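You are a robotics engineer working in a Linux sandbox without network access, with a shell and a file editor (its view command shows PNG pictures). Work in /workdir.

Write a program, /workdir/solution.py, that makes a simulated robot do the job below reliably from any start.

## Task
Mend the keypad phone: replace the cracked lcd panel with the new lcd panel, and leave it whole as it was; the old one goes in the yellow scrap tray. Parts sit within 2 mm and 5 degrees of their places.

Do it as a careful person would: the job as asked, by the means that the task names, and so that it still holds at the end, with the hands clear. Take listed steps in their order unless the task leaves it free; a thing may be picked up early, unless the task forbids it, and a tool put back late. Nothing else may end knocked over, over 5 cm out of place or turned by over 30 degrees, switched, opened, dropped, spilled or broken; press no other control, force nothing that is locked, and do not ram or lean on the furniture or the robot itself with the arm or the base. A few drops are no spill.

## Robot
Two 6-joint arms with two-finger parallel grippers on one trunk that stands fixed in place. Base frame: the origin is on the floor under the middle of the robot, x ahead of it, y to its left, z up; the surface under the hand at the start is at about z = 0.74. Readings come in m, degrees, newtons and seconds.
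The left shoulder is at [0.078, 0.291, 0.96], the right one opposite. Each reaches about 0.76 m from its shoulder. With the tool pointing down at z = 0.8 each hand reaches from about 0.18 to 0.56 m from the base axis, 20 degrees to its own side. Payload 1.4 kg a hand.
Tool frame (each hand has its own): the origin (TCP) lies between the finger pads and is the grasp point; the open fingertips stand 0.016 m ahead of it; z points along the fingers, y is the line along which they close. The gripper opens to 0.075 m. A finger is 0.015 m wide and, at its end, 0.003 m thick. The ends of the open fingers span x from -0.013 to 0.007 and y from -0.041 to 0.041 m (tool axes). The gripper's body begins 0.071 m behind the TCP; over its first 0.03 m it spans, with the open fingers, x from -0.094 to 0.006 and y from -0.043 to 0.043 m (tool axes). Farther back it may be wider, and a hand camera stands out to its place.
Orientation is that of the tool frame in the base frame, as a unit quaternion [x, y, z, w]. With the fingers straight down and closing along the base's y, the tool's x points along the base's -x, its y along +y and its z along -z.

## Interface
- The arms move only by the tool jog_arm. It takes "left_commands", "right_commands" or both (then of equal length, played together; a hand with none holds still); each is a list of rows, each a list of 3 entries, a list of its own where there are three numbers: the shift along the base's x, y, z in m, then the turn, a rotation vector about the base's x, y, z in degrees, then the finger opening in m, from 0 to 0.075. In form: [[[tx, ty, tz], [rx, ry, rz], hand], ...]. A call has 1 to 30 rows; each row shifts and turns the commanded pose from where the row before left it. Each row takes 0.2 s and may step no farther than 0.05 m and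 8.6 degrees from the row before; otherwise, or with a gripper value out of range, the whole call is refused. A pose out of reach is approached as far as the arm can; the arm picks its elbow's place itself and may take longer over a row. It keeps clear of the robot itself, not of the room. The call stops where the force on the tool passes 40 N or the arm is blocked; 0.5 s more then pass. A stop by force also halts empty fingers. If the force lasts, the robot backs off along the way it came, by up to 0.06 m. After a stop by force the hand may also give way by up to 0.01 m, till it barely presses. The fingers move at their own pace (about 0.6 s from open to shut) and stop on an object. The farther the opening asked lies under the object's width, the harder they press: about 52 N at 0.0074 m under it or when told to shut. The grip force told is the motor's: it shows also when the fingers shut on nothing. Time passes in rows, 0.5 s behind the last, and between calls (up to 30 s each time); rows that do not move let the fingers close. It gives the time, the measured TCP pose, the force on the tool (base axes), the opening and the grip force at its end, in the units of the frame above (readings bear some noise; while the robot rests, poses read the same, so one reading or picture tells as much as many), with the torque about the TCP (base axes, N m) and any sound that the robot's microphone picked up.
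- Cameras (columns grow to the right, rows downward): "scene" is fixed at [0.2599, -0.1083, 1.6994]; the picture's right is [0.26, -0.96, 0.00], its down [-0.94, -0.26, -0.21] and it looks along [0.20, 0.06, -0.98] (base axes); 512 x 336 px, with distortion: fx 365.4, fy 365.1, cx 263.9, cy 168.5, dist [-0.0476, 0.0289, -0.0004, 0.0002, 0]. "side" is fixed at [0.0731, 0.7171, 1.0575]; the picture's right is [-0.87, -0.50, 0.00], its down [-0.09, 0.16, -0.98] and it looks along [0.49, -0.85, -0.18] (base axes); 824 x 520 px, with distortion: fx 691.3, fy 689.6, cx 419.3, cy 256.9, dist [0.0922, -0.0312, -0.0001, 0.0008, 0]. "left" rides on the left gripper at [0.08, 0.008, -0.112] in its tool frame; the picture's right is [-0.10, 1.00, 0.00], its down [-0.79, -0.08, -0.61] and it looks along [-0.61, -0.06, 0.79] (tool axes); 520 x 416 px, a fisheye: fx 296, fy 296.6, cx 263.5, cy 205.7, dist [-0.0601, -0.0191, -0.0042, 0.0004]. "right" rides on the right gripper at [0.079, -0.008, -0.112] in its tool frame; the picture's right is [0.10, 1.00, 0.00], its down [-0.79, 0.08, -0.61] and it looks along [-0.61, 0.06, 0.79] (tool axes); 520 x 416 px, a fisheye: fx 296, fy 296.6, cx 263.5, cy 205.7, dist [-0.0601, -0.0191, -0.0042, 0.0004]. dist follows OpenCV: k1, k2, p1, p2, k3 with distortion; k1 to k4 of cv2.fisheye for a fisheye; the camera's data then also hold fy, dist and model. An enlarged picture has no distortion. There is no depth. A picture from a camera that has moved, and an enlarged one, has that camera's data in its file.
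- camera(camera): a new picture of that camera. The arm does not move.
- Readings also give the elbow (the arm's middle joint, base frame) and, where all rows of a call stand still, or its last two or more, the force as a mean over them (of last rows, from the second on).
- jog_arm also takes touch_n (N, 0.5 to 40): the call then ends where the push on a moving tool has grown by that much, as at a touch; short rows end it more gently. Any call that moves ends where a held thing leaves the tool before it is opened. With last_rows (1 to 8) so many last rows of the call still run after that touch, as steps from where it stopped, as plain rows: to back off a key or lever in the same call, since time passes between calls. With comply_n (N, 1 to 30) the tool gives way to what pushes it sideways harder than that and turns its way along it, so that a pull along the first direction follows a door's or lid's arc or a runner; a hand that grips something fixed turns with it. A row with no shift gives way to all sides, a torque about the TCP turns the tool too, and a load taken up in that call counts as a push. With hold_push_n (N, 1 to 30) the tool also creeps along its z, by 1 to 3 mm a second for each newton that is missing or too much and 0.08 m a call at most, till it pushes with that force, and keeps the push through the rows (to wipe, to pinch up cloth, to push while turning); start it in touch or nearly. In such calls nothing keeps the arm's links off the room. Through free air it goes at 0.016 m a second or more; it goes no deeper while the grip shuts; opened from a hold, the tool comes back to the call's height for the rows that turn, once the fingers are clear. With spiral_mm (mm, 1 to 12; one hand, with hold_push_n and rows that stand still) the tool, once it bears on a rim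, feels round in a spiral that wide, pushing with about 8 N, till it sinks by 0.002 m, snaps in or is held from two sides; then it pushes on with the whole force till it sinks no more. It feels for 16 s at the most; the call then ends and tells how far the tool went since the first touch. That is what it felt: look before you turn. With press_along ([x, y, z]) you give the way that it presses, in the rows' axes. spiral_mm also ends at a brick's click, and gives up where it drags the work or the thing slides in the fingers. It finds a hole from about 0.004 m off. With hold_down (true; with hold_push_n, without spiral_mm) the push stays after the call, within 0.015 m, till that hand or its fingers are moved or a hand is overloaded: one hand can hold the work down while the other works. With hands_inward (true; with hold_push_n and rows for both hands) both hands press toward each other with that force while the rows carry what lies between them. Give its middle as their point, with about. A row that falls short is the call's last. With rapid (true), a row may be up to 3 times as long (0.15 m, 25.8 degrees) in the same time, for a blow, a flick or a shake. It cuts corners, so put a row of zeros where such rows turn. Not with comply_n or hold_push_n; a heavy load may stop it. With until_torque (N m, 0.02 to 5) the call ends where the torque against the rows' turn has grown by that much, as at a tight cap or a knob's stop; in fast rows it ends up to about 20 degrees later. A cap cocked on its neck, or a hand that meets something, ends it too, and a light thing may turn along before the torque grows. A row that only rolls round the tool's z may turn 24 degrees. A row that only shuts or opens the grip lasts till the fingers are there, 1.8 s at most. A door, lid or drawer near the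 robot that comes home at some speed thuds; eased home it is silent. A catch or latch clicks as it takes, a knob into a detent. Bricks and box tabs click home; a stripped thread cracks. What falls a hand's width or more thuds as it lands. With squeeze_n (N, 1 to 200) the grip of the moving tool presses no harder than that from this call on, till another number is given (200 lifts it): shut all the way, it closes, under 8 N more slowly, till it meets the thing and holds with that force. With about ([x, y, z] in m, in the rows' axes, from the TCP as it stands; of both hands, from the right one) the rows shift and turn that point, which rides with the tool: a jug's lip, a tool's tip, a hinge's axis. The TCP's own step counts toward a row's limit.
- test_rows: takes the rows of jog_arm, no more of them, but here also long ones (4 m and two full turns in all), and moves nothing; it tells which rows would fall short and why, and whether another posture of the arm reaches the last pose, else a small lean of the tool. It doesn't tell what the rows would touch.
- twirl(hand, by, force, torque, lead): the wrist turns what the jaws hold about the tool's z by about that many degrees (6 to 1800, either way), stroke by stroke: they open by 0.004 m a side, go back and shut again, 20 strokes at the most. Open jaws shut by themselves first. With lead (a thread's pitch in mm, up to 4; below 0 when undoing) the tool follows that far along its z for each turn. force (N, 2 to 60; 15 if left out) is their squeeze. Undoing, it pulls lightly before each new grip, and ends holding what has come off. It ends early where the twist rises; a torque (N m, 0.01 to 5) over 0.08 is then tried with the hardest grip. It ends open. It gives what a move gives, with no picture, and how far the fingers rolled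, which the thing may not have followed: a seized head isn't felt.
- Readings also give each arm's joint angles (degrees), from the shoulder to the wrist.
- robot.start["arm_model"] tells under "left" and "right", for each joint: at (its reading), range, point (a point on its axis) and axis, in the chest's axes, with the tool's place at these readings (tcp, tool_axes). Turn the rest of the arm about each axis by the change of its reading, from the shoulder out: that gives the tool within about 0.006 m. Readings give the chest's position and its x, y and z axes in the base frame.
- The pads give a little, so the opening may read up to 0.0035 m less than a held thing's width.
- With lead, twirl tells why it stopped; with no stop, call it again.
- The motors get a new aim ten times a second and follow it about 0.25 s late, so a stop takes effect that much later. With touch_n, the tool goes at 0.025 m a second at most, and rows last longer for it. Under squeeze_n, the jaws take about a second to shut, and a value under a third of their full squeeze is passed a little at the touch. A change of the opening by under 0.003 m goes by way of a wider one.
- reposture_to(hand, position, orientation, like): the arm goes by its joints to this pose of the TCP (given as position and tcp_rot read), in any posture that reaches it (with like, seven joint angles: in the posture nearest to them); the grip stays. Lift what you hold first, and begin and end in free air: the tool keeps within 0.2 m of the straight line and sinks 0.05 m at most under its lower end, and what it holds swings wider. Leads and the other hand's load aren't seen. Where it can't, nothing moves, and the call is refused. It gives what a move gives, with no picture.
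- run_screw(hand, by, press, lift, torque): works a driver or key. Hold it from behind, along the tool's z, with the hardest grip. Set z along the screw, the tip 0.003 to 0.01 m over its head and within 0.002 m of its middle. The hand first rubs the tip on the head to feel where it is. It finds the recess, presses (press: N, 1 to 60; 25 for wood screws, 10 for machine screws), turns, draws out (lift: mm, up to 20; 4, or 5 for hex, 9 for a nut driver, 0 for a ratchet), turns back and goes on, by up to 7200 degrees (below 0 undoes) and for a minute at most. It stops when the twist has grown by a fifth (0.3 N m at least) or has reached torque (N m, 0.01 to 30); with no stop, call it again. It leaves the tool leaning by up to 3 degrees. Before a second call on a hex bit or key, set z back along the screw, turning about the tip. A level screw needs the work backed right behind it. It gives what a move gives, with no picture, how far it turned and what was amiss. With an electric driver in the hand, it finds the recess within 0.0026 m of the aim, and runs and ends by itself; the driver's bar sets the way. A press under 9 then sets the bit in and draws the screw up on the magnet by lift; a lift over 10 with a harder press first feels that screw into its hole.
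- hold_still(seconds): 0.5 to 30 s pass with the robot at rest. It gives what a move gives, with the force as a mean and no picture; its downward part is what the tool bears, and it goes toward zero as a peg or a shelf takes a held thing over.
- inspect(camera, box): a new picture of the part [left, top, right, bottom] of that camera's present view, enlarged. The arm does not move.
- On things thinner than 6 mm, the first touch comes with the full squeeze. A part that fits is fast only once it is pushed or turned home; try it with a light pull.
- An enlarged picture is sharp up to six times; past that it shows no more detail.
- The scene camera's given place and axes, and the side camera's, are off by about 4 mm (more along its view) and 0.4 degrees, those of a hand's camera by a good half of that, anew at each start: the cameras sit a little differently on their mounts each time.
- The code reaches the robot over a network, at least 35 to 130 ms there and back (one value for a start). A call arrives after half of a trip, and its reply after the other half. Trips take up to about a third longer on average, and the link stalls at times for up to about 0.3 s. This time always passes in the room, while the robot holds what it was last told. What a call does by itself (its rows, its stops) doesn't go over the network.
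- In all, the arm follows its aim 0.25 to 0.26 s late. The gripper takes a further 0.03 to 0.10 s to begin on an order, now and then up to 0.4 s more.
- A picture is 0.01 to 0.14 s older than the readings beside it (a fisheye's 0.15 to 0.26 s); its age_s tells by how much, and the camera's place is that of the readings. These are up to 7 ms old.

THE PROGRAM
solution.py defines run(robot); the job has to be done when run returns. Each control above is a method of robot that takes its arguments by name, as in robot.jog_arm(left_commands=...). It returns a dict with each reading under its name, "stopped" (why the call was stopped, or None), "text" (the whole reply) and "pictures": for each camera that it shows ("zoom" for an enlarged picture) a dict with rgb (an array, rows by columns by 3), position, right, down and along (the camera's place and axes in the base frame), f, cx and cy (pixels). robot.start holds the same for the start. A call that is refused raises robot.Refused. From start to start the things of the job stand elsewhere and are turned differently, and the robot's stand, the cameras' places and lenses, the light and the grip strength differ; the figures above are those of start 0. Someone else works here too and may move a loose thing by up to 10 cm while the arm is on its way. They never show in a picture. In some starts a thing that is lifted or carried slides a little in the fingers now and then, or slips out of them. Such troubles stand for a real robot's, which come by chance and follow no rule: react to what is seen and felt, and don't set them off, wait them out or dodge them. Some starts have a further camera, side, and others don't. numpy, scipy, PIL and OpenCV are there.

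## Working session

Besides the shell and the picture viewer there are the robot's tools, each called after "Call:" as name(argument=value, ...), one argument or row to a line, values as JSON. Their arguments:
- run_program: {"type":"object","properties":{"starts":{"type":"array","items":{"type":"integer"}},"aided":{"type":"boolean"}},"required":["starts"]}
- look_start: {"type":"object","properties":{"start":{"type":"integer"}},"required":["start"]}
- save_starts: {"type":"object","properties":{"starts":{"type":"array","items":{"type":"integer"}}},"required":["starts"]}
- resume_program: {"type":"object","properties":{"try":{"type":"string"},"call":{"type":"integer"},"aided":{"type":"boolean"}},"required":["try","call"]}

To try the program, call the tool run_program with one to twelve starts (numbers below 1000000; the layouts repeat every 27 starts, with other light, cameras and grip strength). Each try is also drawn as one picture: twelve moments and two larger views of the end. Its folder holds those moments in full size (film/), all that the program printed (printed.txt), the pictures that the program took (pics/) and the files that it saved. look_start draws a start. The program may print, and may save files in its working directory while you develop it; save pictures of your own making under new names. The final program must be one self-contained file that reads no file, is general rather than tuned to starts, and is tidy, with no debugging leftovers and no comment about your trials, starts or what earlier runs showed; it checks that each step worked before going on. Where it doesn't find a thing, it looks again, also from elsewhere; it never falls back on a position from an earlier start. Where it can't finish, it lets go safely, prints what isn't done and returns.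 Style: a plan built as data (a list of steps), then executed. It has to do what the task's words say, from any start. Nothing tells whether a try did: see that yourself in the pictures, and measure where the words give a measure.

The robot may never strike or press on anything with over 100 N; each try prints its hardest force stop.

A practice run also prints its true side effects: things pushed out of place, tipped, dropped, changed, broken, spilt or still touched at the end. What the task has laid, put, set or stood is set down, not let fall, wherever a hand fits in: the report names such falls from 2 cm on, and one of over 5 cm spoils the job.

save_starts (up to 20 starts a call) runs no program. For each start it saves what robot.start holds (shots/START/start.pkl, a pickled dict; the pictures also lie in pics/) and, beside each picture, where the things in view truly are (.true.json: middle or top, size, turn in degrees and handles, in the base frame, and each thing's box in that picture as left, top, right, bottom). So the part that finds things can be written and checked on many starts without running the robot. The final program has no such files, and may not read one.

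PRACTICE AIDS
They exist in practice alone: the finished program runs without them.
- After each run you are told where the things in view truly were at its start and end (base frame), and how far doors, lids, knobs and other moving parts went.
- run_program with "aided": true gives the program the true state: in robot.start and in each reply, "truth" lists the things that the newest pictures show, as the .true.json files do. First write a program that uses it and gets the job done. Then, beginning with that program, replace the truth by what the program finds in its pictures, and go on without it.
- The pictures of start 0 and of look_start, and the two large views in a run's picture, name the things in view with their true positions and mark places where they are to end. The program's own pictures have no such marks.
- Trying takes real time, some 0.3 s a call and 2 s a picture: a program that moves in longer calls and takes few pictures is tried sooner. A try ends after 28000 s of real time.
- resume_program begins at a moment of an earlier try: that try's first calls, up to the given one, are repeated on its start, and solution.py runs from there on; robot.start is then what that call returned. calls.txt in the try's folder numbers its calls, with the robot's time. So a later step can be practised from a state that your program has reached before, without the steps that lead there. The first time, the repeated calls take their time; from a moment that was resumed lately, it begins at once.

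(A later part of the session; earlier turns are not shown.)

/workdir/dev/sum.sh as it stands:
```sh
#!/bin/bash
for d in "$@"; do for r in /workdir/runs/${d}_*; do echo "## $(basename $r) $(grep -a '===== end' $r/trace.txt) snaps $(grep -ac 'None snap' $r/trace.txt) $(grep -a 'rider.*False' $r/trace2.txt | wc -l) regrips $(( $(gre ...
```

Call:
run_program(
  starts=[52,53,54,55,56,57,58,59,60,61,62,63],
)

```text
start 52: the program ran to its end; ended at 416 s after 287 calls; force stops 0; side effects: none; picture: runs/062_start52/film.png
truly, at the start (base frame, m): new lcd panel middle [0.437, -0.108, 0.742], turned -123.0 degrees; front housing middle [0.53, 0.042, 0.768], turned -90.0 degrees; rear housing middle [0.53, 0.042, 0.772], turned -90.0 degrees; red back cover middle [0.53, 0.042, 0.777], turned -90.0 degrees; scrap tray top [0.583, -0.141, 0.744], turned -76.0 degrees; purple cell middle [0.455, -0.283, 0.772], turned 98.0 degrees; purple cell middle [0.505, -0.283, 0.772], turned -90.0 degrees; purple cell middle [0.455, -0.333, 0.772], turned 145.0 degrees; yellow scrap tray middle [0.583, -0.141, 0.752], turned -76.0 degrees; purple cell middle [0.505, -0.333, 0.772], turned -43.0 degrees; purple cell middle [0.455, -0.383, 0.772], turned -168.0 degrees; purple cell middle [0.505, -0.383, 0.772], turned 4.0 degrees; purple cell middle [0.455, -0.433, 0.772], turned -121.0 degrees; purple cell middle [0.505, -0.433, 0.772], turned 51.0 degrees; blue control board middle [0.59, -0.358, 0.755], turned -92.0 degrees
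truly, at the end (base frame, m): new lcd panel middle [0.53, 0.018, 0.767], turned -90.0 degrees; front housing middle [0.53, 0.042, 0.768], turned -90.0 degrees; rear housing middle [0.53, 0.042, 0.773], turned -90.0 degrees; red back cover middle [0.53, 0.042, 0.778], turned -90.0 degrees; cracked lcd panel middle [0.578, -0.142, 0.746], turned -163.0 degrees; scrap tray top [0.583, -0.141, 0.744], turned -76.0 degrees; purple cell middle [0.455, -0.433, 0.772], turned -121.0 degrees; purple cell middle [0.455, -0.383, 0.772], turned -168.0 degrees; purple cell middle [0.455, -0.333, 0.772], turned 145.0 degrees; purple cell middle [0.505, -0.433, 0.772], turned 51.0 degrees; purple cell middle [0.455, -0.283, 0.772], turned 98.0 degrees; purple cell middle [0.505, -0.383, 0.772], turned 4.0 degrees; purple cell middle [0.505, -0.333, 0.772], turned -43.0 degrees; power bank base middle [0.515, -0.553, 0.794], turned -90.0 degrees; purple cell middle [0.505, -0.283, 0.772], turned -90.0 degrees

start 53: the program ran to its end; ended at 491 s after 350 calls; force stops 0; side effects: none; picture: runs/062_start53/film.png
truly, at the start (base frame, m): new lcd panel middle [0.503, -0.207, 0.742], turned -66.0 degrees; front housing middle [0.53, 0.042, 0.768], turned -90.0 degrees; rear housing middle [0.53, 0.042, 0.772], turned -90.0 degrees; red back cover middle [0.53, 0.042, 0.777], turned -90.0 degrees; scrap tray top [0.614, -0.092, 0.744], turned -94.0 degrees; purple cell middle [0.455, -0.283, 0.772], turned 98.0 degrees; purple cell middle [0.455, -0.333, 0.772], turned 145.0 degrees; purple cell middle [0.505, -0.283, 0.772], turned -90.0 degrees; purple cell middle [0.505, -0.333, 0.772], turned -43.0 degrees; purple cell middle [0.455,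 -0.383, 0.772], turned -168.0 degrees; purple cell middle [0.505, -0.383, 0.772], turned 4.0 degrees; purple cell middle [0.455, -0.433, 0.772], turned -121.0 degrees; purple cell middle [0.505, -0.433, 0.772], turned 51.0 degrees; yellow scrap tray middle [0.614, -0.092, 0.752], turned -94.0 degrees; blue control board middle [0.59, -0.358, 0.755], turned -92.0 degrees; grey top plate middle [0.68, -0.358, 0.752], turned -88.0 degrees
truly, at the end (base frame, m): new lcd panel middle [0.53, 0.018, 0.767], turned -90.0 degrees; front housing middle [0.53, 0.042, 0.768], turned -90.0 degrees; rear housing middle [0.53, 0.042, 0.772], turned -90.0 degrees; red back cover middle [0.53, 0.042, 0.777], turned -90.0 degrees; cracked lcd panel middle [0.609, -0.099, 0.746], turned -160.0 degrees; scrap tray top [0.614, -0.092, 0.744], turned -94.0 degrees; purple cell middle [0.455, -0.433, 0.772], turned -121.0 degrees; purple cell middle [0.455, -0.383, 0.772], turned -168.0 degrees; purple cell middle [0.455, -0.333, 0.772], turned 145.0 degrees; purple cell middle [0.505, -0.433, 0.772], turned 51.0 degrees; purple cell middle [0.455, -0.283, 0.772], turned 98.0 degrees; purple cell middle [0.505, -0.383, 0.772], turned 4.0 degrees; purple cell middle [0.505, -0.333, 0.772], turned -43.0 degrees; power bank base middle [0.515, -0.553, 0.794], turned -90.0 degrees; purple cell middle [0.505, -0.283, 0.772], turned -90.0 degrees

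start 54: the program ran to its end; ended at 455 s after 329 calls; force stops 0; side effects: none; picture: runs/062_start54/film.png
truly, at the start (base frame, m): new lcd panel middle [0.549, -0.059, 0.742], turned -57.0 degrees; front housing middle [0.53, 0.092, 0.768], turned -90.0 degrees; rear housing middle [0.53, 0.092, 0.772], turned -90.0 degrees; red back cover middle [0.53, 0.092, 0.777], turned -90.0 degrees; scrap tray top [0.396, 0.026, 0.744], turned 2.0 degrees; yellow scrap tray middle [0.396, 0.026, 0.752], turned 2.0 degrees; purple cell middle [0.455, -0.233, 0.772], turned 98.0 degrees; purple cell middle [0.455, -0.283, 0.772], turned 145.0 degrees; purple cell middle [0.505, -0.233, 0.772], turned -90.0 degrees; purple cell middle [0.505, -0.283, 0.772], turned -43.0 degrees; purple cell middle [0.455, -0.333, 0.772], turned -168.0 degrees; purple cell middle [0.505, -0.333, 0.772], turned 4.0 degrees; purple cell middle [0.455, -0.383, 0.772], turned -121.0 degrees; purple cell middle [0.505, -0.383, 0.772], turned 51.0 degrees; blue control board middle [0.59, -0.308, 0.755], turned -92.0 degrees
truly, at the end (base frame, m): new lcd panel middle [0.53, 0.068, 0.767], turned -90.0 degrees; front housing middle [0.53, 0.092, 0.768], turned -90.0 degrees; rear housing middle [0.53, 0.092, 0.772], turned -90.0 degrees; red back cover middle [0.53, 0.092, 0.777], turned -90.0 degrees; cracked lcd panel middle [0.383, 0.031, 0.746], turned 141.0 degrees; scrap tray top [0.396, 0.026, 0.744], turned 2.0 degrees; purple cell middle [0.455, -0.383, 0.772], turned -121.0 degrees; purple cell middle [0.455, -0.333, 0.772], turned -168.0 degrees; purple cell middle [0.455, -0.283, 0.772], turned 145.0 degrees; purple cell middle [0.505, -0.383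, 0.772], turned 51.0 degrees; power bank base middle [0.515, -0.503, 0.794], turned -90.0 degrees; purple cell middle [0.505, -0.333, 0.772], turned 4.0 degrees; purple cell middle [0.455, -0.233, 0.772], turned 98.0 degrees; purple cell middle [0.505, -0.283, 0.772], turned -43.0 degrees; purple cell middle [0.505, -0.233, 0.772], turned -90.0 degrees

start 55: the program ran to its end; ended at 454 s after 315 calls; force stops 0; side effects: none; picture: runs/062_start55/film.png
truly, at the start (base frame, m): new lcd panel middle [0.468, -0.131, 0.75], turned -103.0 degrees; front housing middle [0.53, 0.042, 0.768], turned -90.0 degrees; rear housing middle [0.53, 0.042, 0.772], turned -90.0 degrees; red back cover middle [0.53, 0.042, 0.777], turned -90.0 degrees; scrap tray top [0.592, -0.108, 0.744], turned 59.0 degrees; purple cell middle [0.455, -0.283, 0.772], turned 98.0 degrees; purple cell middle [0.455, -0.333, 0.772], turned 145.0 degrees; purple cell middle [0.505, -0.283, 0.772], turned -90.0 degrees; purple cell middle [0.505, -0.333, 0.772], turned -43.0 degrees; purple cell middle [0.455, -0.383, 0.772], turned -168.0 degrees; purple cell middle [0.505, -0.383, 0.772], turned 4.0 degrees; purple cell middle [0.455, -0.433, 0.772], turned -121.0 degrees; purple cell middle [0.505, -0.433, 0.772], turned 51.0 degrees; yellow scrap tray middle [0.592, -0.108, 0.752], turned 59.0 degrees; blue control board middle [0.59, -0.358, 0.755], turned -92.0 degrees; grey top plate middle [0.68, -0.358, 0.752], turned -88.0 degrees
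truly, at the end (base frame, m): new lcd panel middle [0.53, 0.018, 0.767], turned -90.0 degrees; front housing middle [0.53, 0.042, 0.768], turned -90.0 degrees; rear housing middle [0.53, 0.042, 0.772], turned -90.0 degrees; red back cover middle [0.53, 0.042, 0.777], turned -90.0 degrees; cracked lcd panel middle [0.59, -0.112, 0.746], turned -160.0 degrees; scrap tray top [0.592, -0.108, 0.744], turned 59.0 degrees; purple cell middle [0.455, -0.433, 0.772], turned -121.0 degrees; purple cell middle [0.455, -0.383, 0.772], turned -168.0 degrees; purple cell middle [0.455, -0.333, 0.772], turned 145.0 degrees; purple cell middle [0.505, -0.433, 0.772], turned 51.0 degrees; purple cell middle [0.455, -0.283, 0.772], turned 98.0 degrees; purple cell middle [0.505, -0.383, 0.772], turned 4.0 degrees; purple cell middle [0.505, -0.333, 0.772], turned -43.0 degrees; power bank base middle [0.515, -0.553, 0.794], turned -90.0 degrees; purple cell middle [0.505, -0.283, 0.772], turned -90.0 degrees

start 56: the program ran to its end; ended at 461 s after 336 calls; force stops 0; side effects: none; picture: runs/062_start56/film.png
truly, at the start (base frame, m): new lcd panel middle [0.456, -0.069, 0.742], turned -81.0 degrees; front housing middle [0.53, 0.143, 0.768], turned -90.0 degrees; rear housing middle [0.53, 0.143, 0.772], turned -90.0 degrees; red back cover middle [0.53, 0.143, 0.777], turned -90.0 degrees; scrap tray top [0.584, -0.059, 0.744], turned -77.0 degrees; purple cell middle [0.455, -0.183, 0.772], turned 98.0 degrees; purple cell middle [0.455, -0.233, 0.772], turned 145.0 degrees; purple cell middle [0.505, -0.182, 0.772], turned -90.0 degrees; purple cell middle [0.505, -0.233, 0.772], turned -43.0 degrees; purple cell middle [0.455, -0.282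, 0.772], turned -168.0 degrees; purple cell middle [0.505, -0.282, 0.772], turned 4.0 degrees; yellow scrap tray middle [0.584, -0.059, 0.752], turned -77.0 degrees; purple cell middle [0.455, -0.333, 0.772], turned -121.0 degrees; purple cell middle [0.505, -0.333, 0.772], turned 51.0 degrees; blue control board middle [0.59, -0.257, 0.755], turned -92.0 degrees
truly, at the end (base frame, m): new lcd panel middle [0.53, 0.118, 0.767], turned -90.0 degrees; front housing middle [0.53, 0.143, 0.768], turned -90.0 degrees; rear housing middle [0.53, 0.143, 0.772], turned -90.0 degrees; red back cover middle [0.53, 0.143, 0.777], turned -90.0 degrees; cracked lcd panel middle [0.578, -0.064, 0.746], turned -156.0 degrees; scrap tray top [0.584, -0.059, 0.744], turned -77.0 degrees; purple cell middle [0.455, -0.333, 0.772], turned -121.0 degrees; purple cell middle [0.455, -0.282, 0.772], turned -168.0 degrees; power bank base middle [0.515, -0.453, 0.794], turned -90.0 degrees; purple cell middle [0.505, -0.333, 0.772], turned 51.0 degrees; purple cell middle [0.455, -0.233, 0.772], turned 145.0 degrees; purple cell middle [0.505, -0.282, 0.772], turned 4.0 degrees; purple cell middle [0.455, -0.183, 0.772], turned 98.0 degrees; purple cell middle [0.505, -0.233, 0.772], turned -43.0 degrees

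start 57: the program ran to its end; ended at 435 s after 282 calls; force stops 0; side effects: none; picture: runs/062_start57/film.png
truly, at the start (base frame, m): new lcd panel middle [0.536, -0.062, 0.742], turned -72.0 degrees; front housing middle [0.53, 0.093, 0.768], turned -90.0 degrees; rear housing middle [0.53, 0.093, 0.772], turned -90.0 degrees; red back cover middle [0.53, 0.093, 0.777], turned -90.0 degrees; scrap tray top [0.661, -0.037, 0.744], turned -92.0 degrees; purple cell middle [0.455, -0.233, 0.772], turned 98.0 degrees; purple cell middle [0.455, -0.283, 0.772], turned 145.0 degrees; purple cell middle [0.505, -0.232, 0.772], turned -90.0 degrees; purple cell middle [0.505, -0.283, 0.772], turned -43.0 degrees; purple cell middle [0.455, -0.332, 0.772], turned -168.0 degrees; purple cell middle [0.505, -0.332, 0.772], turned 4.0 degrees; purple cell middle [0.455, -0.383, 0.772], turned -121.0 degrees
truly, at the end (base frame, m): new lcd panel middle [0.53, 0.068, 0.767], turned -90.0 degrees; front housing middle [0.53, 0.093, 0.768], turned -90.0 degrees; rear housing middle [0.53, 0.093, 0.772], turned -90.0 degrees; red back cover middle [0.53, 0.093, 0.777], turned -90.0 degrees; cracked lcd panel middle [0.658, -0.043, 0.746], turned 113.0 degrees; scrap tray top [0.661, -0.037, 0.744], turned -92.0 degrees; purple cell middle [0.455, -0.383, 0.772], turned -121.0 degrees; purple cell middle [0.455, -0.332, 0.772], turned -168.0 degrees; purple cell middle [0.455, -0.283, 0.772], turned 145.0 degrees; purple cell middle [0.505, -0.383, 0.772], turned 51.0 degrees; power bank base middle [0.515, -0.503, 0.794], turned -90.0 degrees; purple cell middle [0.505, -0.332, 0.772], turned 4.0 degrees; purple cell middle [0.455, -0.233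, 0.772], turned 98.0 degrees; purple cell middle [0.505, -0.283, 0.772], turned -43.0 degrees; purple cell middle [0.505, -0.232, 0.772], turned -90.0 degrees

start 58: the program ran to its end; ended at 458 s after 340 calls; force stops 0; side effects: none; picture: runs/062_start58/film.png
truly, at the start (base frame, m): new lcd panel middle [0.48, -0.13, 0.742], turned -124.0 degrees; front housing middle [0.53, 0.092, 0.768], turned -90.0 degrees; rear housing middle [0.53, 0.092, 0.772], turned -90.0 degrees; red back cover middle [0.53, 0.092, 0.777], turned -90.0 degrees; scrap tray top [0.606, -0.06, 0.744], turned -74.0 degrees; purple cell middle [0.455, -0.233, 0.772], turned 98.0 degrees; purple cell middle [0.455, -0.283, 0.772], turned 145.0 degrees; purple cell middle [0.505, -0.233, 0.772], turned -90.0 degrees; purple cell middle [0.505, -0.283, 0.772], turned -43.0 degrees; purple cell middle [0.455, -0.333, 0.772], turned -168.0 degrees; purple cell middle [0.505, -0.333, 0.772], turned 4.0 degrees; purple cell middle [0.455, -0.383, 0.772], turned -121.0 degrees; purple cell middle [0.505, -0.383, 0.772], turned 51.0 degrees; yellow scrap tray middle [0.606, -0.06, 0.752], turned -74.0 degrees; blue control board middle [0.59, -0.308, 0.755], turned -92.0 degrees
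truly, at the end (base frame, m): new lcd panel middle [0.53, 0.068, 0.767], turned -90.0 degrees; front housing middle [0.53, 0.092, 0.768], turned -90.0 degrees; rear housing middle [0.53, 0.092, 0.772], turned -90.0 degrees; red back cover middle [0.53, 0.092, 0.777], turned -90.0 degrees; cracked lcd panel middle [0.602, -0.067, 0.746], turned -156.0 degrees; scrap tray top [0.606, -0.06, 0.744], turned -74.0 degrees; purple cell middle [0.455, -0.383, 0.772], turned -121.0 degrees; purple cell middle [0.455, -0.333, 0.772], turned -168.0 degrees; purple cell middle [0.455, -0.283, 0.772], turned 145.0 degrees; purple cell middle [0.505, -0.383, 0.772], turned 51.0 degrees; purple cell middle [0.505, -0.333, 0.772], turned 4.0 degrees; power bank base middle [0.515, -0.503, 0.794], turned -90.0 degrees; purple cell middle [0.455, -0.233, 0.772], turned 98.0 degrees; purple cell middle [0.505, -0.283, 0.772], turned -43.0 degrees; purple cell middle [0.505, -0.233, 0.772], turned -90.0 degrees

start 59: the program ran to its end; ended at 434 s after 312 calls; force stops 0; side effects: none; picture: runs/062_start59/film.png
truly, at the start (base frame, m): new lcd panel middle [0.448, -0.031, 0.747], turned -66.0 degrees; front housing middle [0.53, 0.143, 0.768], turned -90.0 degrees; rear housing middle [0.53, 0.143, 0.772], turned -90.0 degrees; red back cover middle [0.53, 0.143, 0.777], turned -90.0 degrees; scrap tray top [0.592, -0.082, 0.744], turned -121.0 degrees; purple cell middle [0.455, -0.183, 0.772], turned 98.0 degrees; purple cell middle [0.455, -0.233, 0.772], turned 145.0 degrees; purple cell middle [0.505, -0.182, 0.772], turned -90.0 degrees; purple cell middle [0.505, -0.233, 0.772], turned -43.0 degrees; purple cell middle [0.455,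 -0.282, 0.772], turned -168.0 degrees; purple cell middle [0.505, -0.282, 0.772], turned 4.0 degrees; yellow scrap tray middle [0.592, -0.082, 0.752], turned -121.0 degrees; purple cell middle [0.455, -0.333, 0.772], turned -121.0 degrees; purple cell middle [0.505, -0.333, 0.772], turned 51.0 degrees; blue control board middle [0.59, -0.257, 0.755], turned -92.0 degrees
truly, at the end (base frame, m): new lcd panel middle [0.53, 0.118, 0.767], turned -90.0 degrees; front housing middle [0.53, 0.143, 0.768], turned -90.0 degrees; rear housing middle [0.53, 0.143, 0.772], turned -90.0 degrees; red back cover middle [0.53, 0.143, 0.777], turned -90.0 degrees; cracked lcd panel middle [0.582, -0.092, 0.746], turned -159.0 degrees; scrap tray top [0.592, -0.082, 0.744], turned -121.0 degrees; purple cell middle [0.455, -0.333, 0.772], turned -121.0 degrees; purple cell middle [0.455, -0.282, 0.772], turned -168.0 degrees; purple cell middle [0.505, -0.333, 0.772], turned 51.0 degrees; power bank base middle [0.515, -0.453, 0.794], turned -90.0 degrees; purple cell middle [0.455, -0.233, 0.772], turned 145.0 degrees; purple cell middle [0.505, -0.282, 0.772], turned 4.0 degrees; purple cell middle [0.455, -0.183, 0.772], turned 98.0 degrees; purple cell middle [0.505, -0.233, 0.772], turned -43.0 degrees

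start 60: the program ran to its end; ended at 298 s after 174 calls; force stops 0; side effects: none; picture: runs/062_start60/film.png
truly, at the start (base frame, m): new lcd panel middle [0.605, -0.087, 0.742], turned -107.0 degrees; front housing middle [0.53, 0.142, 0.768], turned -90.0 degrees; rear housing middle [0.53, 0.142, 0.772], turned -90.0 degrees; red back cover middle [0.53, 0.142, 0.777], turned -90.0 degrees; scrap tray top [0.641, 0.025, 0.744], turned -21.0 degrees; purple cell middle [0.455, -0.183, 0.772], turned 98.0 degrees; purple cell middle [0.455, -0.233, 0.772], turned 145.0 degrees; purple cell middle [0.505, -0.183, 0.772], turned -90.0 degrees; purple cell middle [0.505, -0.233, 0.772], turned -43.0 degrees; purple cell middle [0.455, -0.283, 0.772], turned -168.0 degrees; purple cell middle [0.505, -0.283, 0.772], turned 4.0 degrees; purple cell middle [0.455, -0.333, 0.772], turned -121.0 degrees; purple cell middle [0.505, -0.333, 0.772], turned 51.0 degrees; blue control board middle [0.59, -0.258, 0.755], turned -92.0 degrees; yellow scrap tray middle [0.641, 0.025, 0.752], turned -21.0 degrees; grey top plate middle [0.68, -0.258, 0.752], turned -88.0 degrees
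truly, at the end (base frame, m): new lcd panel middle [0.688, -0.083, 0.742], turned -113.0 degrees; green main board middle [0.45, 0.168, 0.741], turned -90.0 degrees; tiny loudspeaker middle [0.45, 0.129, 0.743], turned -90.0 degrees; white flat battery middle [0.378, 0.213, 0.749], turned -90.0 degrees; front housing middle [0.53, 0.142, 0.768], turned -90.0 degrees; rear housing middle [0.378, 0.194, 0.745], turned -90.0 degrees; red back cover middle [0.306, 0.217, 0.743], turned -90.0 degrees; cracked lcd panel middle [0.636, 0.028, 0.746], turned 154.0 degrees; scrap tray top [0.641, 0.025, 0.744], turned -21.0 degrees; yellow scrap tray middle [0.641, 0.025, 0.752], turned -21.0 degrees; purple cell middle [0.505, -0.183, 0.772], turned -90.0 degrees; grey top plate middle [0.68, -0.258, 0.752], turned -88.0 degrees; blue control board middle [0.59, -0.258, 0.755], turned -92.0 degrees; purple cell middle [0.505, -0.233, 0.772], turned -43.0 degrees; purple cell middle [0.455, -0.183, 0.772], turned 98.0 degrees; purple cell middle [0.505, -0.283, 0.772], turned 4.0 degrees
fit the new panel: the new panel is not where it was
fit the new panel: the new panel lies badly for that grip
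fit the new panel: the new panel lies badly for that grip
fit the new panel: the new panel lies badly for that grip
fit the new panel: the new panel lies badly for that grip
fit the new panel: the new panel lies badly for that grip
fit the new panel: the new panel lies badly for that grip
not done: fit the new panel

start 61: the program ran to its end; ended at 452 s after 324 calls; force stops 0; side effects: none; picture: runs/062_start61/film.png
truly, at the start (base frame, m): new lcd panel middle [0.449, -0.165, 0.742], turned -117.0 degrees; front housing middle [0.53, 0.042, 0.768], turned -90.0 degrees; rear housing middle [0.53, 0.042, 0.772], turned -90.0 degrees; red back cover middle [0.53, 0.042, 0.777], turned -90.0 degrees; scrap tray top [0.575, -0.15, 0.744], turned -133.0 degrees; purple cell middle [0.455, -0.283, 0.772], turned 98.0 degrees; purple cell middle [0.455, -0.333, 0.772], turned 145.0 degrees; purple cell middle [0.505, -0.283, 0.772], turned -90.0 degrees; purple cell middle [0.505, -0.333, 0.772], turned -43.0 degrees; purple cell middle [0.455, -0.383, 0.772], turned -168.0 degrees; yellow scrap tray middle [0.575, -0.15, 0.752], turned -133.0 degrees; purple cell middle [0.505, -0.383, 0.772], turned 4.0 degrees; purple cell middle [0.455, -0.433, 0.772], turned -121.0 degrees; purple cell middle [0.505, -0.433, 0.772], turned 51.0 degrees; blue control board middle [0.59, -0.358, 0.755], turned -92.0 degrees
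truly, at the end (base frame, m): new lcd panel middle [0.53, 0.018, 0.767], turned -90.0 degrees; front housing middle [0.53, 0.042, 0.768], turned -90.0 degrees; rear housing middle [0.53, 0.042, 0.772], turned -90.0 degrees; red back cover middle [0.53, 0.042, 0.777], turned -90.0 degrees; cracked lcd panel middle [0.568, -0.156, 0.746], turned -164.0 degrees; scrap tray top [0.575, -0.15, 0.744], turned -133.0 degrees; purple cell middle [0.455, -0.433, 0.772], turned -121.0 degrees; purple cell middle [0.455, -0.383, 0.772], turned -168.0 degrees; purple cell middle [0.455, -0.333, 0.772], turned 145.0 degrees; purple cell middle [0.505, -0.433, 0.772], turned 51.0 degrees; purple cell middle [0.455, -0.283, 0.772], turned 98.0 degrees; purple cell middle [0.505, -0.383, 0.772], turned 4.0 degrees; purple cell middle [0.505, -0.333, 0.772], turned -43.0 degrees; power bank base middle [0.515, -0.553, 0.794], turned -90.0 degrees; purple cell middle [0.505, -0.283, 0.772], turned -90.0 degrees

start 62: the program ran to its end; ended at 473 s after 328 calls; force stops 0; side effects: none; picture: runs/062_start62/film.png
truly, at the start (base frame, m): new lcd panel middle [0.422, -0.123, 0.742], turned -74.0 degrees; front housing middle [0.53, 0.042, 0.768], turned -90.0 degrees; rear housing middle [0.53, 0.042, 0.772], turned -90.0 degrees; red back cover middle [0.53, 0.042, 0.777], turned -90.0 degrees; scrap tray top [0.602, -0.131, 0.744], turned -60.0 degrees; purple cell middle [0.455, -0.283, 0.772], turned 98.0 degrees; purple cell middle [0.455, -0.333, 0.772], turned 145.0 degrees; purple cell middle [0.505, -0.283, 0.772], turned -90.0 degrees; purple cell middle [0.505, -0.333, 0.772], turned -43.0 degrees; purple cell middle [0.455,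 -0.383, 0.772], turned -168.0 degrees; purple cell middle [0.505, -0.383, 0.772], turned 4.0 degrees; purple cell middle [0.455, -0.433, 0.772], turned -121.0 degrees; yellow scrap tray middle [0.602, -0.131, 0.752], turned -60.0 degrees; purple cell middle [0.505, -0.433, 0.772], turned 51.0 degrees; blue control board middle [0.59, -0.358, 0.755], turned -92.0 degrees
truly, at the end (base frame, m): new lcd panel middle [0.53, 0.018, 0.767], turned -90.0 degrees; front housing middle [0.53, 0.042, 0.768], turned -90.0 degrees; rear housing middle [0.53, 0.042, 0.772], turned -90.0 degrees; red back cover middle [0.53, 0.042, 0.777], turned -90.0 degrees; cracked lcd panel middle [0.595, -0.132, 0.746], turned -162.0 degrees; scrap tray top [0.602, -0.131, 0.744], turned -60.0 degrees; purple cell middle [0.455, -0.433, 0.772], turned -121.0 degrees; purple cell middle [0.455, -0.383, 0.772], turned -168.0 degrees; purple cell middle [0.455, -0.333, 0.772], turned 145.0 degrees; purple cell middle [0.505, -0.433, 0.772], turned 51.0 degrees; purple cell middle [0.455, -0.283, 0.772], turned 98.0 degrees; purple cell middle [0.505, -0.383, 0.772], turned 4.0 degrees; purple cell middle [0.505, -0.333, 0.772], turned -43.0 degrees; power bank base middle [0.515, -0.553, 0.794], turned -90.0 degrees; purple cell middle [0.505, -0.283, 0.772], turned -90.0 degrees
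fit the new panel: the new panel is not where it was

start 63: the program ran to its end; ended at 351 s after 258 calls; force stops 0; side effects: none; picture: runs/062_start63/film.png
truly, at the start (base frame, m): new lcd panel middle [0.455, -0.026, 0.742], turned -98.0 degrees; front housing middle [0.53, 0.042, 0.768], turned -90.0 degrees; rear housing middle [0.53, 0.042, 0.772], turned -90.0 degrees; red back cover middle [0.53, 0.042, 0.777], turned -90.0 degrees; scrap tray top [0.337, -0.03, 0.744], turned -74.0 degrees; yellow scrap tray middle [0.337, -0.03, 0.752], turned -74.0 degrees; purple cell middle [0.455, -0.283, 0.772], turned 98.0 degrees; purple cell middle [0.505, -0.283, 0.772], turned -90.0 degrees; purple cell middle [0.455, -0.333, 0.772], turned 145.0 degrees; purple cell middle [0.505, -0.333, 0.772], turned -43.0 degrees; purple cell middle [0.455, -0.383, 0.772], turned -168.0 degrees; purple cell middle [0.505, -0.383, 0.772], turned 4.0 degrees; purple cell middle [0.455, -0.433, 0.772], turned -121.0 degrees; purple cell middle [0.505, -0.433, 0.772], turned 51.0 degrees; blue control board middle [0.59, -0.358, 0.755], turned -92.0 degrees; leaflet middle [0.735, -0.055, 0.873], turned -76.0 degrees
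truly, at the end (base frame, m): new lcd panel middle [0.53, 0.018, 0.767], turned -90.0 degrees; front housing middle [0.53, 0.042, 0.768], turned -90.0 degrees; rear housing middle [0.53, 0.042, 0.772], turned -90.0 degrees; red back cover middle [0.53, 0.042, 0.777], turned -90.0 degrees; cracked lcd panel middle [0.33, -0.017, 0.746], turned 131.0 degrees; scrap tray top [0.337, -0.03, 0.744], turned -73.0 degrees; purple cell middle [0.455, -0.433, 0.772], turned -121.0 degrees; purple cell middle [0.455, -0.383, 0.772], turned -168.0 degrees; purple cell middle [0.455, -0.333, 0.772], turned 145.0 degrees; purple cell middle [0.505, -0.433, 0.772], turned 51.0 degrees; purple cell middle [0.455, -0.283, 0.772], turned 98.0 degrees; purple cell middle [0.505, -0.383, 0.772], turned 4.0 degrees; purple cell middle [0.505, -0.333, 0.772], turned -43.0 degrees; power bank base middle [0.515, -0.553, 0.794], turned -90.0 degrees; purple cell middle [0.505, -0.283, 0.772], turned -90.0 degrees
```

```bash
cd /workdir; dev/sum.sh 062
```

```text
## 062_start52 ===== end n 287 snaps 2 0 regrips 0
## 062_start53 ===== end n 350 snaps 2 0 regrips 1
## 062_start54 ===== end n 329 snaps 2 0 regrips 0
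## 062_start55 ===== end n 315 snaps 2 0 regrips 0
## 062_start56 ===== end n 336 snaps 2 0 regrips 1
## 062_start57 ===== end n 282 snaps 2 0 regrips 0
## 062_start58 ===== end n 340 snaps 2 0 regrips 1
## 062_start59 ===== end n 312 snaps 2 0 regrips 0
## 062_start60  snaps 0 0 regrips -7
TROUBLE fit the new panel the new panel is not where it was n 144
TROUBLE fit the new panel the new panel lies badly for that grip n 154
TROUBLE fit the new panel the new panel lies badly for that grip n 158
TROUBLE fit the new panel the new panel lies badly for that grip n 162
TROUBLE fit the new panel the new panel lies badly for that grip n 166
TROUBLE fit the new panel the new panel lies badly for that grip n 170
TROUBLE fit the new panel the new panel lies badly for that grip n 174
GAVE UP
## 062_start61 ===== end n 324 snaps 2 0 regrips 0
## 062_start62 ===== end n 328 snaps 2 0 regrips -1
TROUBLE fit the new panel the new panel is not where it was n 164
## 062_start63 ===== end n 258 snaps 2 0 regrips 0
```

```bash
cd /workdir; sed -n '/===== fit the new panel/,$p' runs/062_start60/trace.txt | sed 's/  */ /g; s/\[ /[/g' | cut -c1-200 | head -40; grep -a "home?" runs/062_start52/trace.txt | sed 's/  */ /g' | tail -4; grep -a "call" runs/062_start52/trace.txt
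```

```text
===== fit the new panel n 141
direct -710.5 right (270, 5)
relay 1.4 2.0 [350.00 0.00 740.00] -60.0 right (270, -35) left (270, 5)
PICK new panel right (270, -35) n 141
 poor 0.21 [591.84 -116.66 778.84]
 wide 0.96 67 [634.50 -65.39 773.00]
 see new panel 0.96 67 moved [22.59 26.03 33.00 -18.85 7.05 -3.09] at [634.50 -65.39 773.00] tilt 20.12 seat 
TROUBLE fit the new panel the new panel is not where it was n 144
search new panel 0.91 [696.00 -88.00 740.00] -22.5
 outline 1.0 [694.35 -87.07 742.43] -22.84 0.14
direct -1321.31 right (270, 5)
relay -214.38 2.0 [350.00 0.00 740.00] -90.0 right (180, -42) left (270, 5)
PICK new panel right (180, -42) n 152
 see new panel 1.0 110 moved [-1.94 -1.98 -1.29 -0.27 0.56 -0.08] at [693.42 -89.56 738.71] tilt 0.62 seat 
TROUBLE fit the new panel the new panel lies badly for that grip n 154
direct -1322.6 right (270, 5)
relay -213.79 2.0 [350.00 0.00 740.00] -90.0 right (180, -42) left (270, 5)
PICK new panel right (180, -42) n 156
 see new panel 1.0 110 moved [-0.20 0.83 -0.15 -0.05 -0.02 -0.01] at [693.22 -88.73 738.56] tilt 0.63 seat 
TROUBLE fit the new panel the new panel lies badly for that grip n 158
direct -1323.53 right (270, 5)
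relay -215.31 2.0 [350.00 0.00 740.00] -90.0 right (180, -42) left (270, 5)
PICK new panel right (180, -42) n 160
 see new panel 1.0 110 moved [-0.80 1.22 -0.05 -0.02 0.06 0.25] at [692.42 -87.51 738.51] tilt 0.69 seat 
TROUBLE fit the new panel the new panel lies badly for that grip n 162
direct -1322.05 right (270, 5)
relay -212.84 2.0 [350.00 0.00 740.00] -90.0 right (180, -42) left (270, 5)
PICK new panel right (180, -42) n 164
 see new panel 1.0 110 moved [-2.03 -1.81 -3.86 -0.14 0.49 -0.10] at [690.39 -89.32 734.64] tilt 1.19 seat 
TROUBLE fit the new panel the new panel lies badly for that grip n 166
direct -1318.02 right (270, 5)
relay -208.21 2.0 [350.00 0.00 740.00] -90.0 right (180, -42) left (270, 5)
PICK new panel right (180, -42) n 168
 see new panel 0.99 105 moved [2.49 1.91 4.14 0.16 -0.52 -0.00] at [692.88 -87.41 738.78] tilt 0.66 seat 
TROUBLE fit the new panel the new panel lies badly for that grip n 170
direct -1325.23 right (270, 5)
relay -216.72 2.0 [350.00 0.00 740.00] -90.0 right (180, -42) left (270, 5)
PICK new panel right (180, -42) n 172
 see new panel 1.0 110 moved [-3.09 -1.14 -4.13 -0.22 0.52 0.10] at [689.79 -88.55 734.65] tilt 1.22 seat 
TROUBLE fit the new panel the new panel lies badly for that grip n 174
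 home? [ 0.01 -0.23 -0.09 -0.35 -0.24 1.27 0.01 -0.09 -0.18 -0.35 -0.10 1.18]
 home? [ 0.07 -0.22 -0.59 -0.15 -0.22 0.69 0.07 -0.13 -0.64 -0.15 -0.14 0.64]
 home? [ 0.43 0.46 0.44 0.16 0.46 1.10 0.43 0.58 -0.28 0.15 0.58 0.38]
 home? [-0.27 0.16 0.11 0.65 0.15 0.94 -0.27 -0.23 0.36 0.65 -0.24 1.19]
  [call 28] None pop
  [call 56] None pop
  [call 254] None snap
  [call 255] None pop
  [call 283] None snap
```

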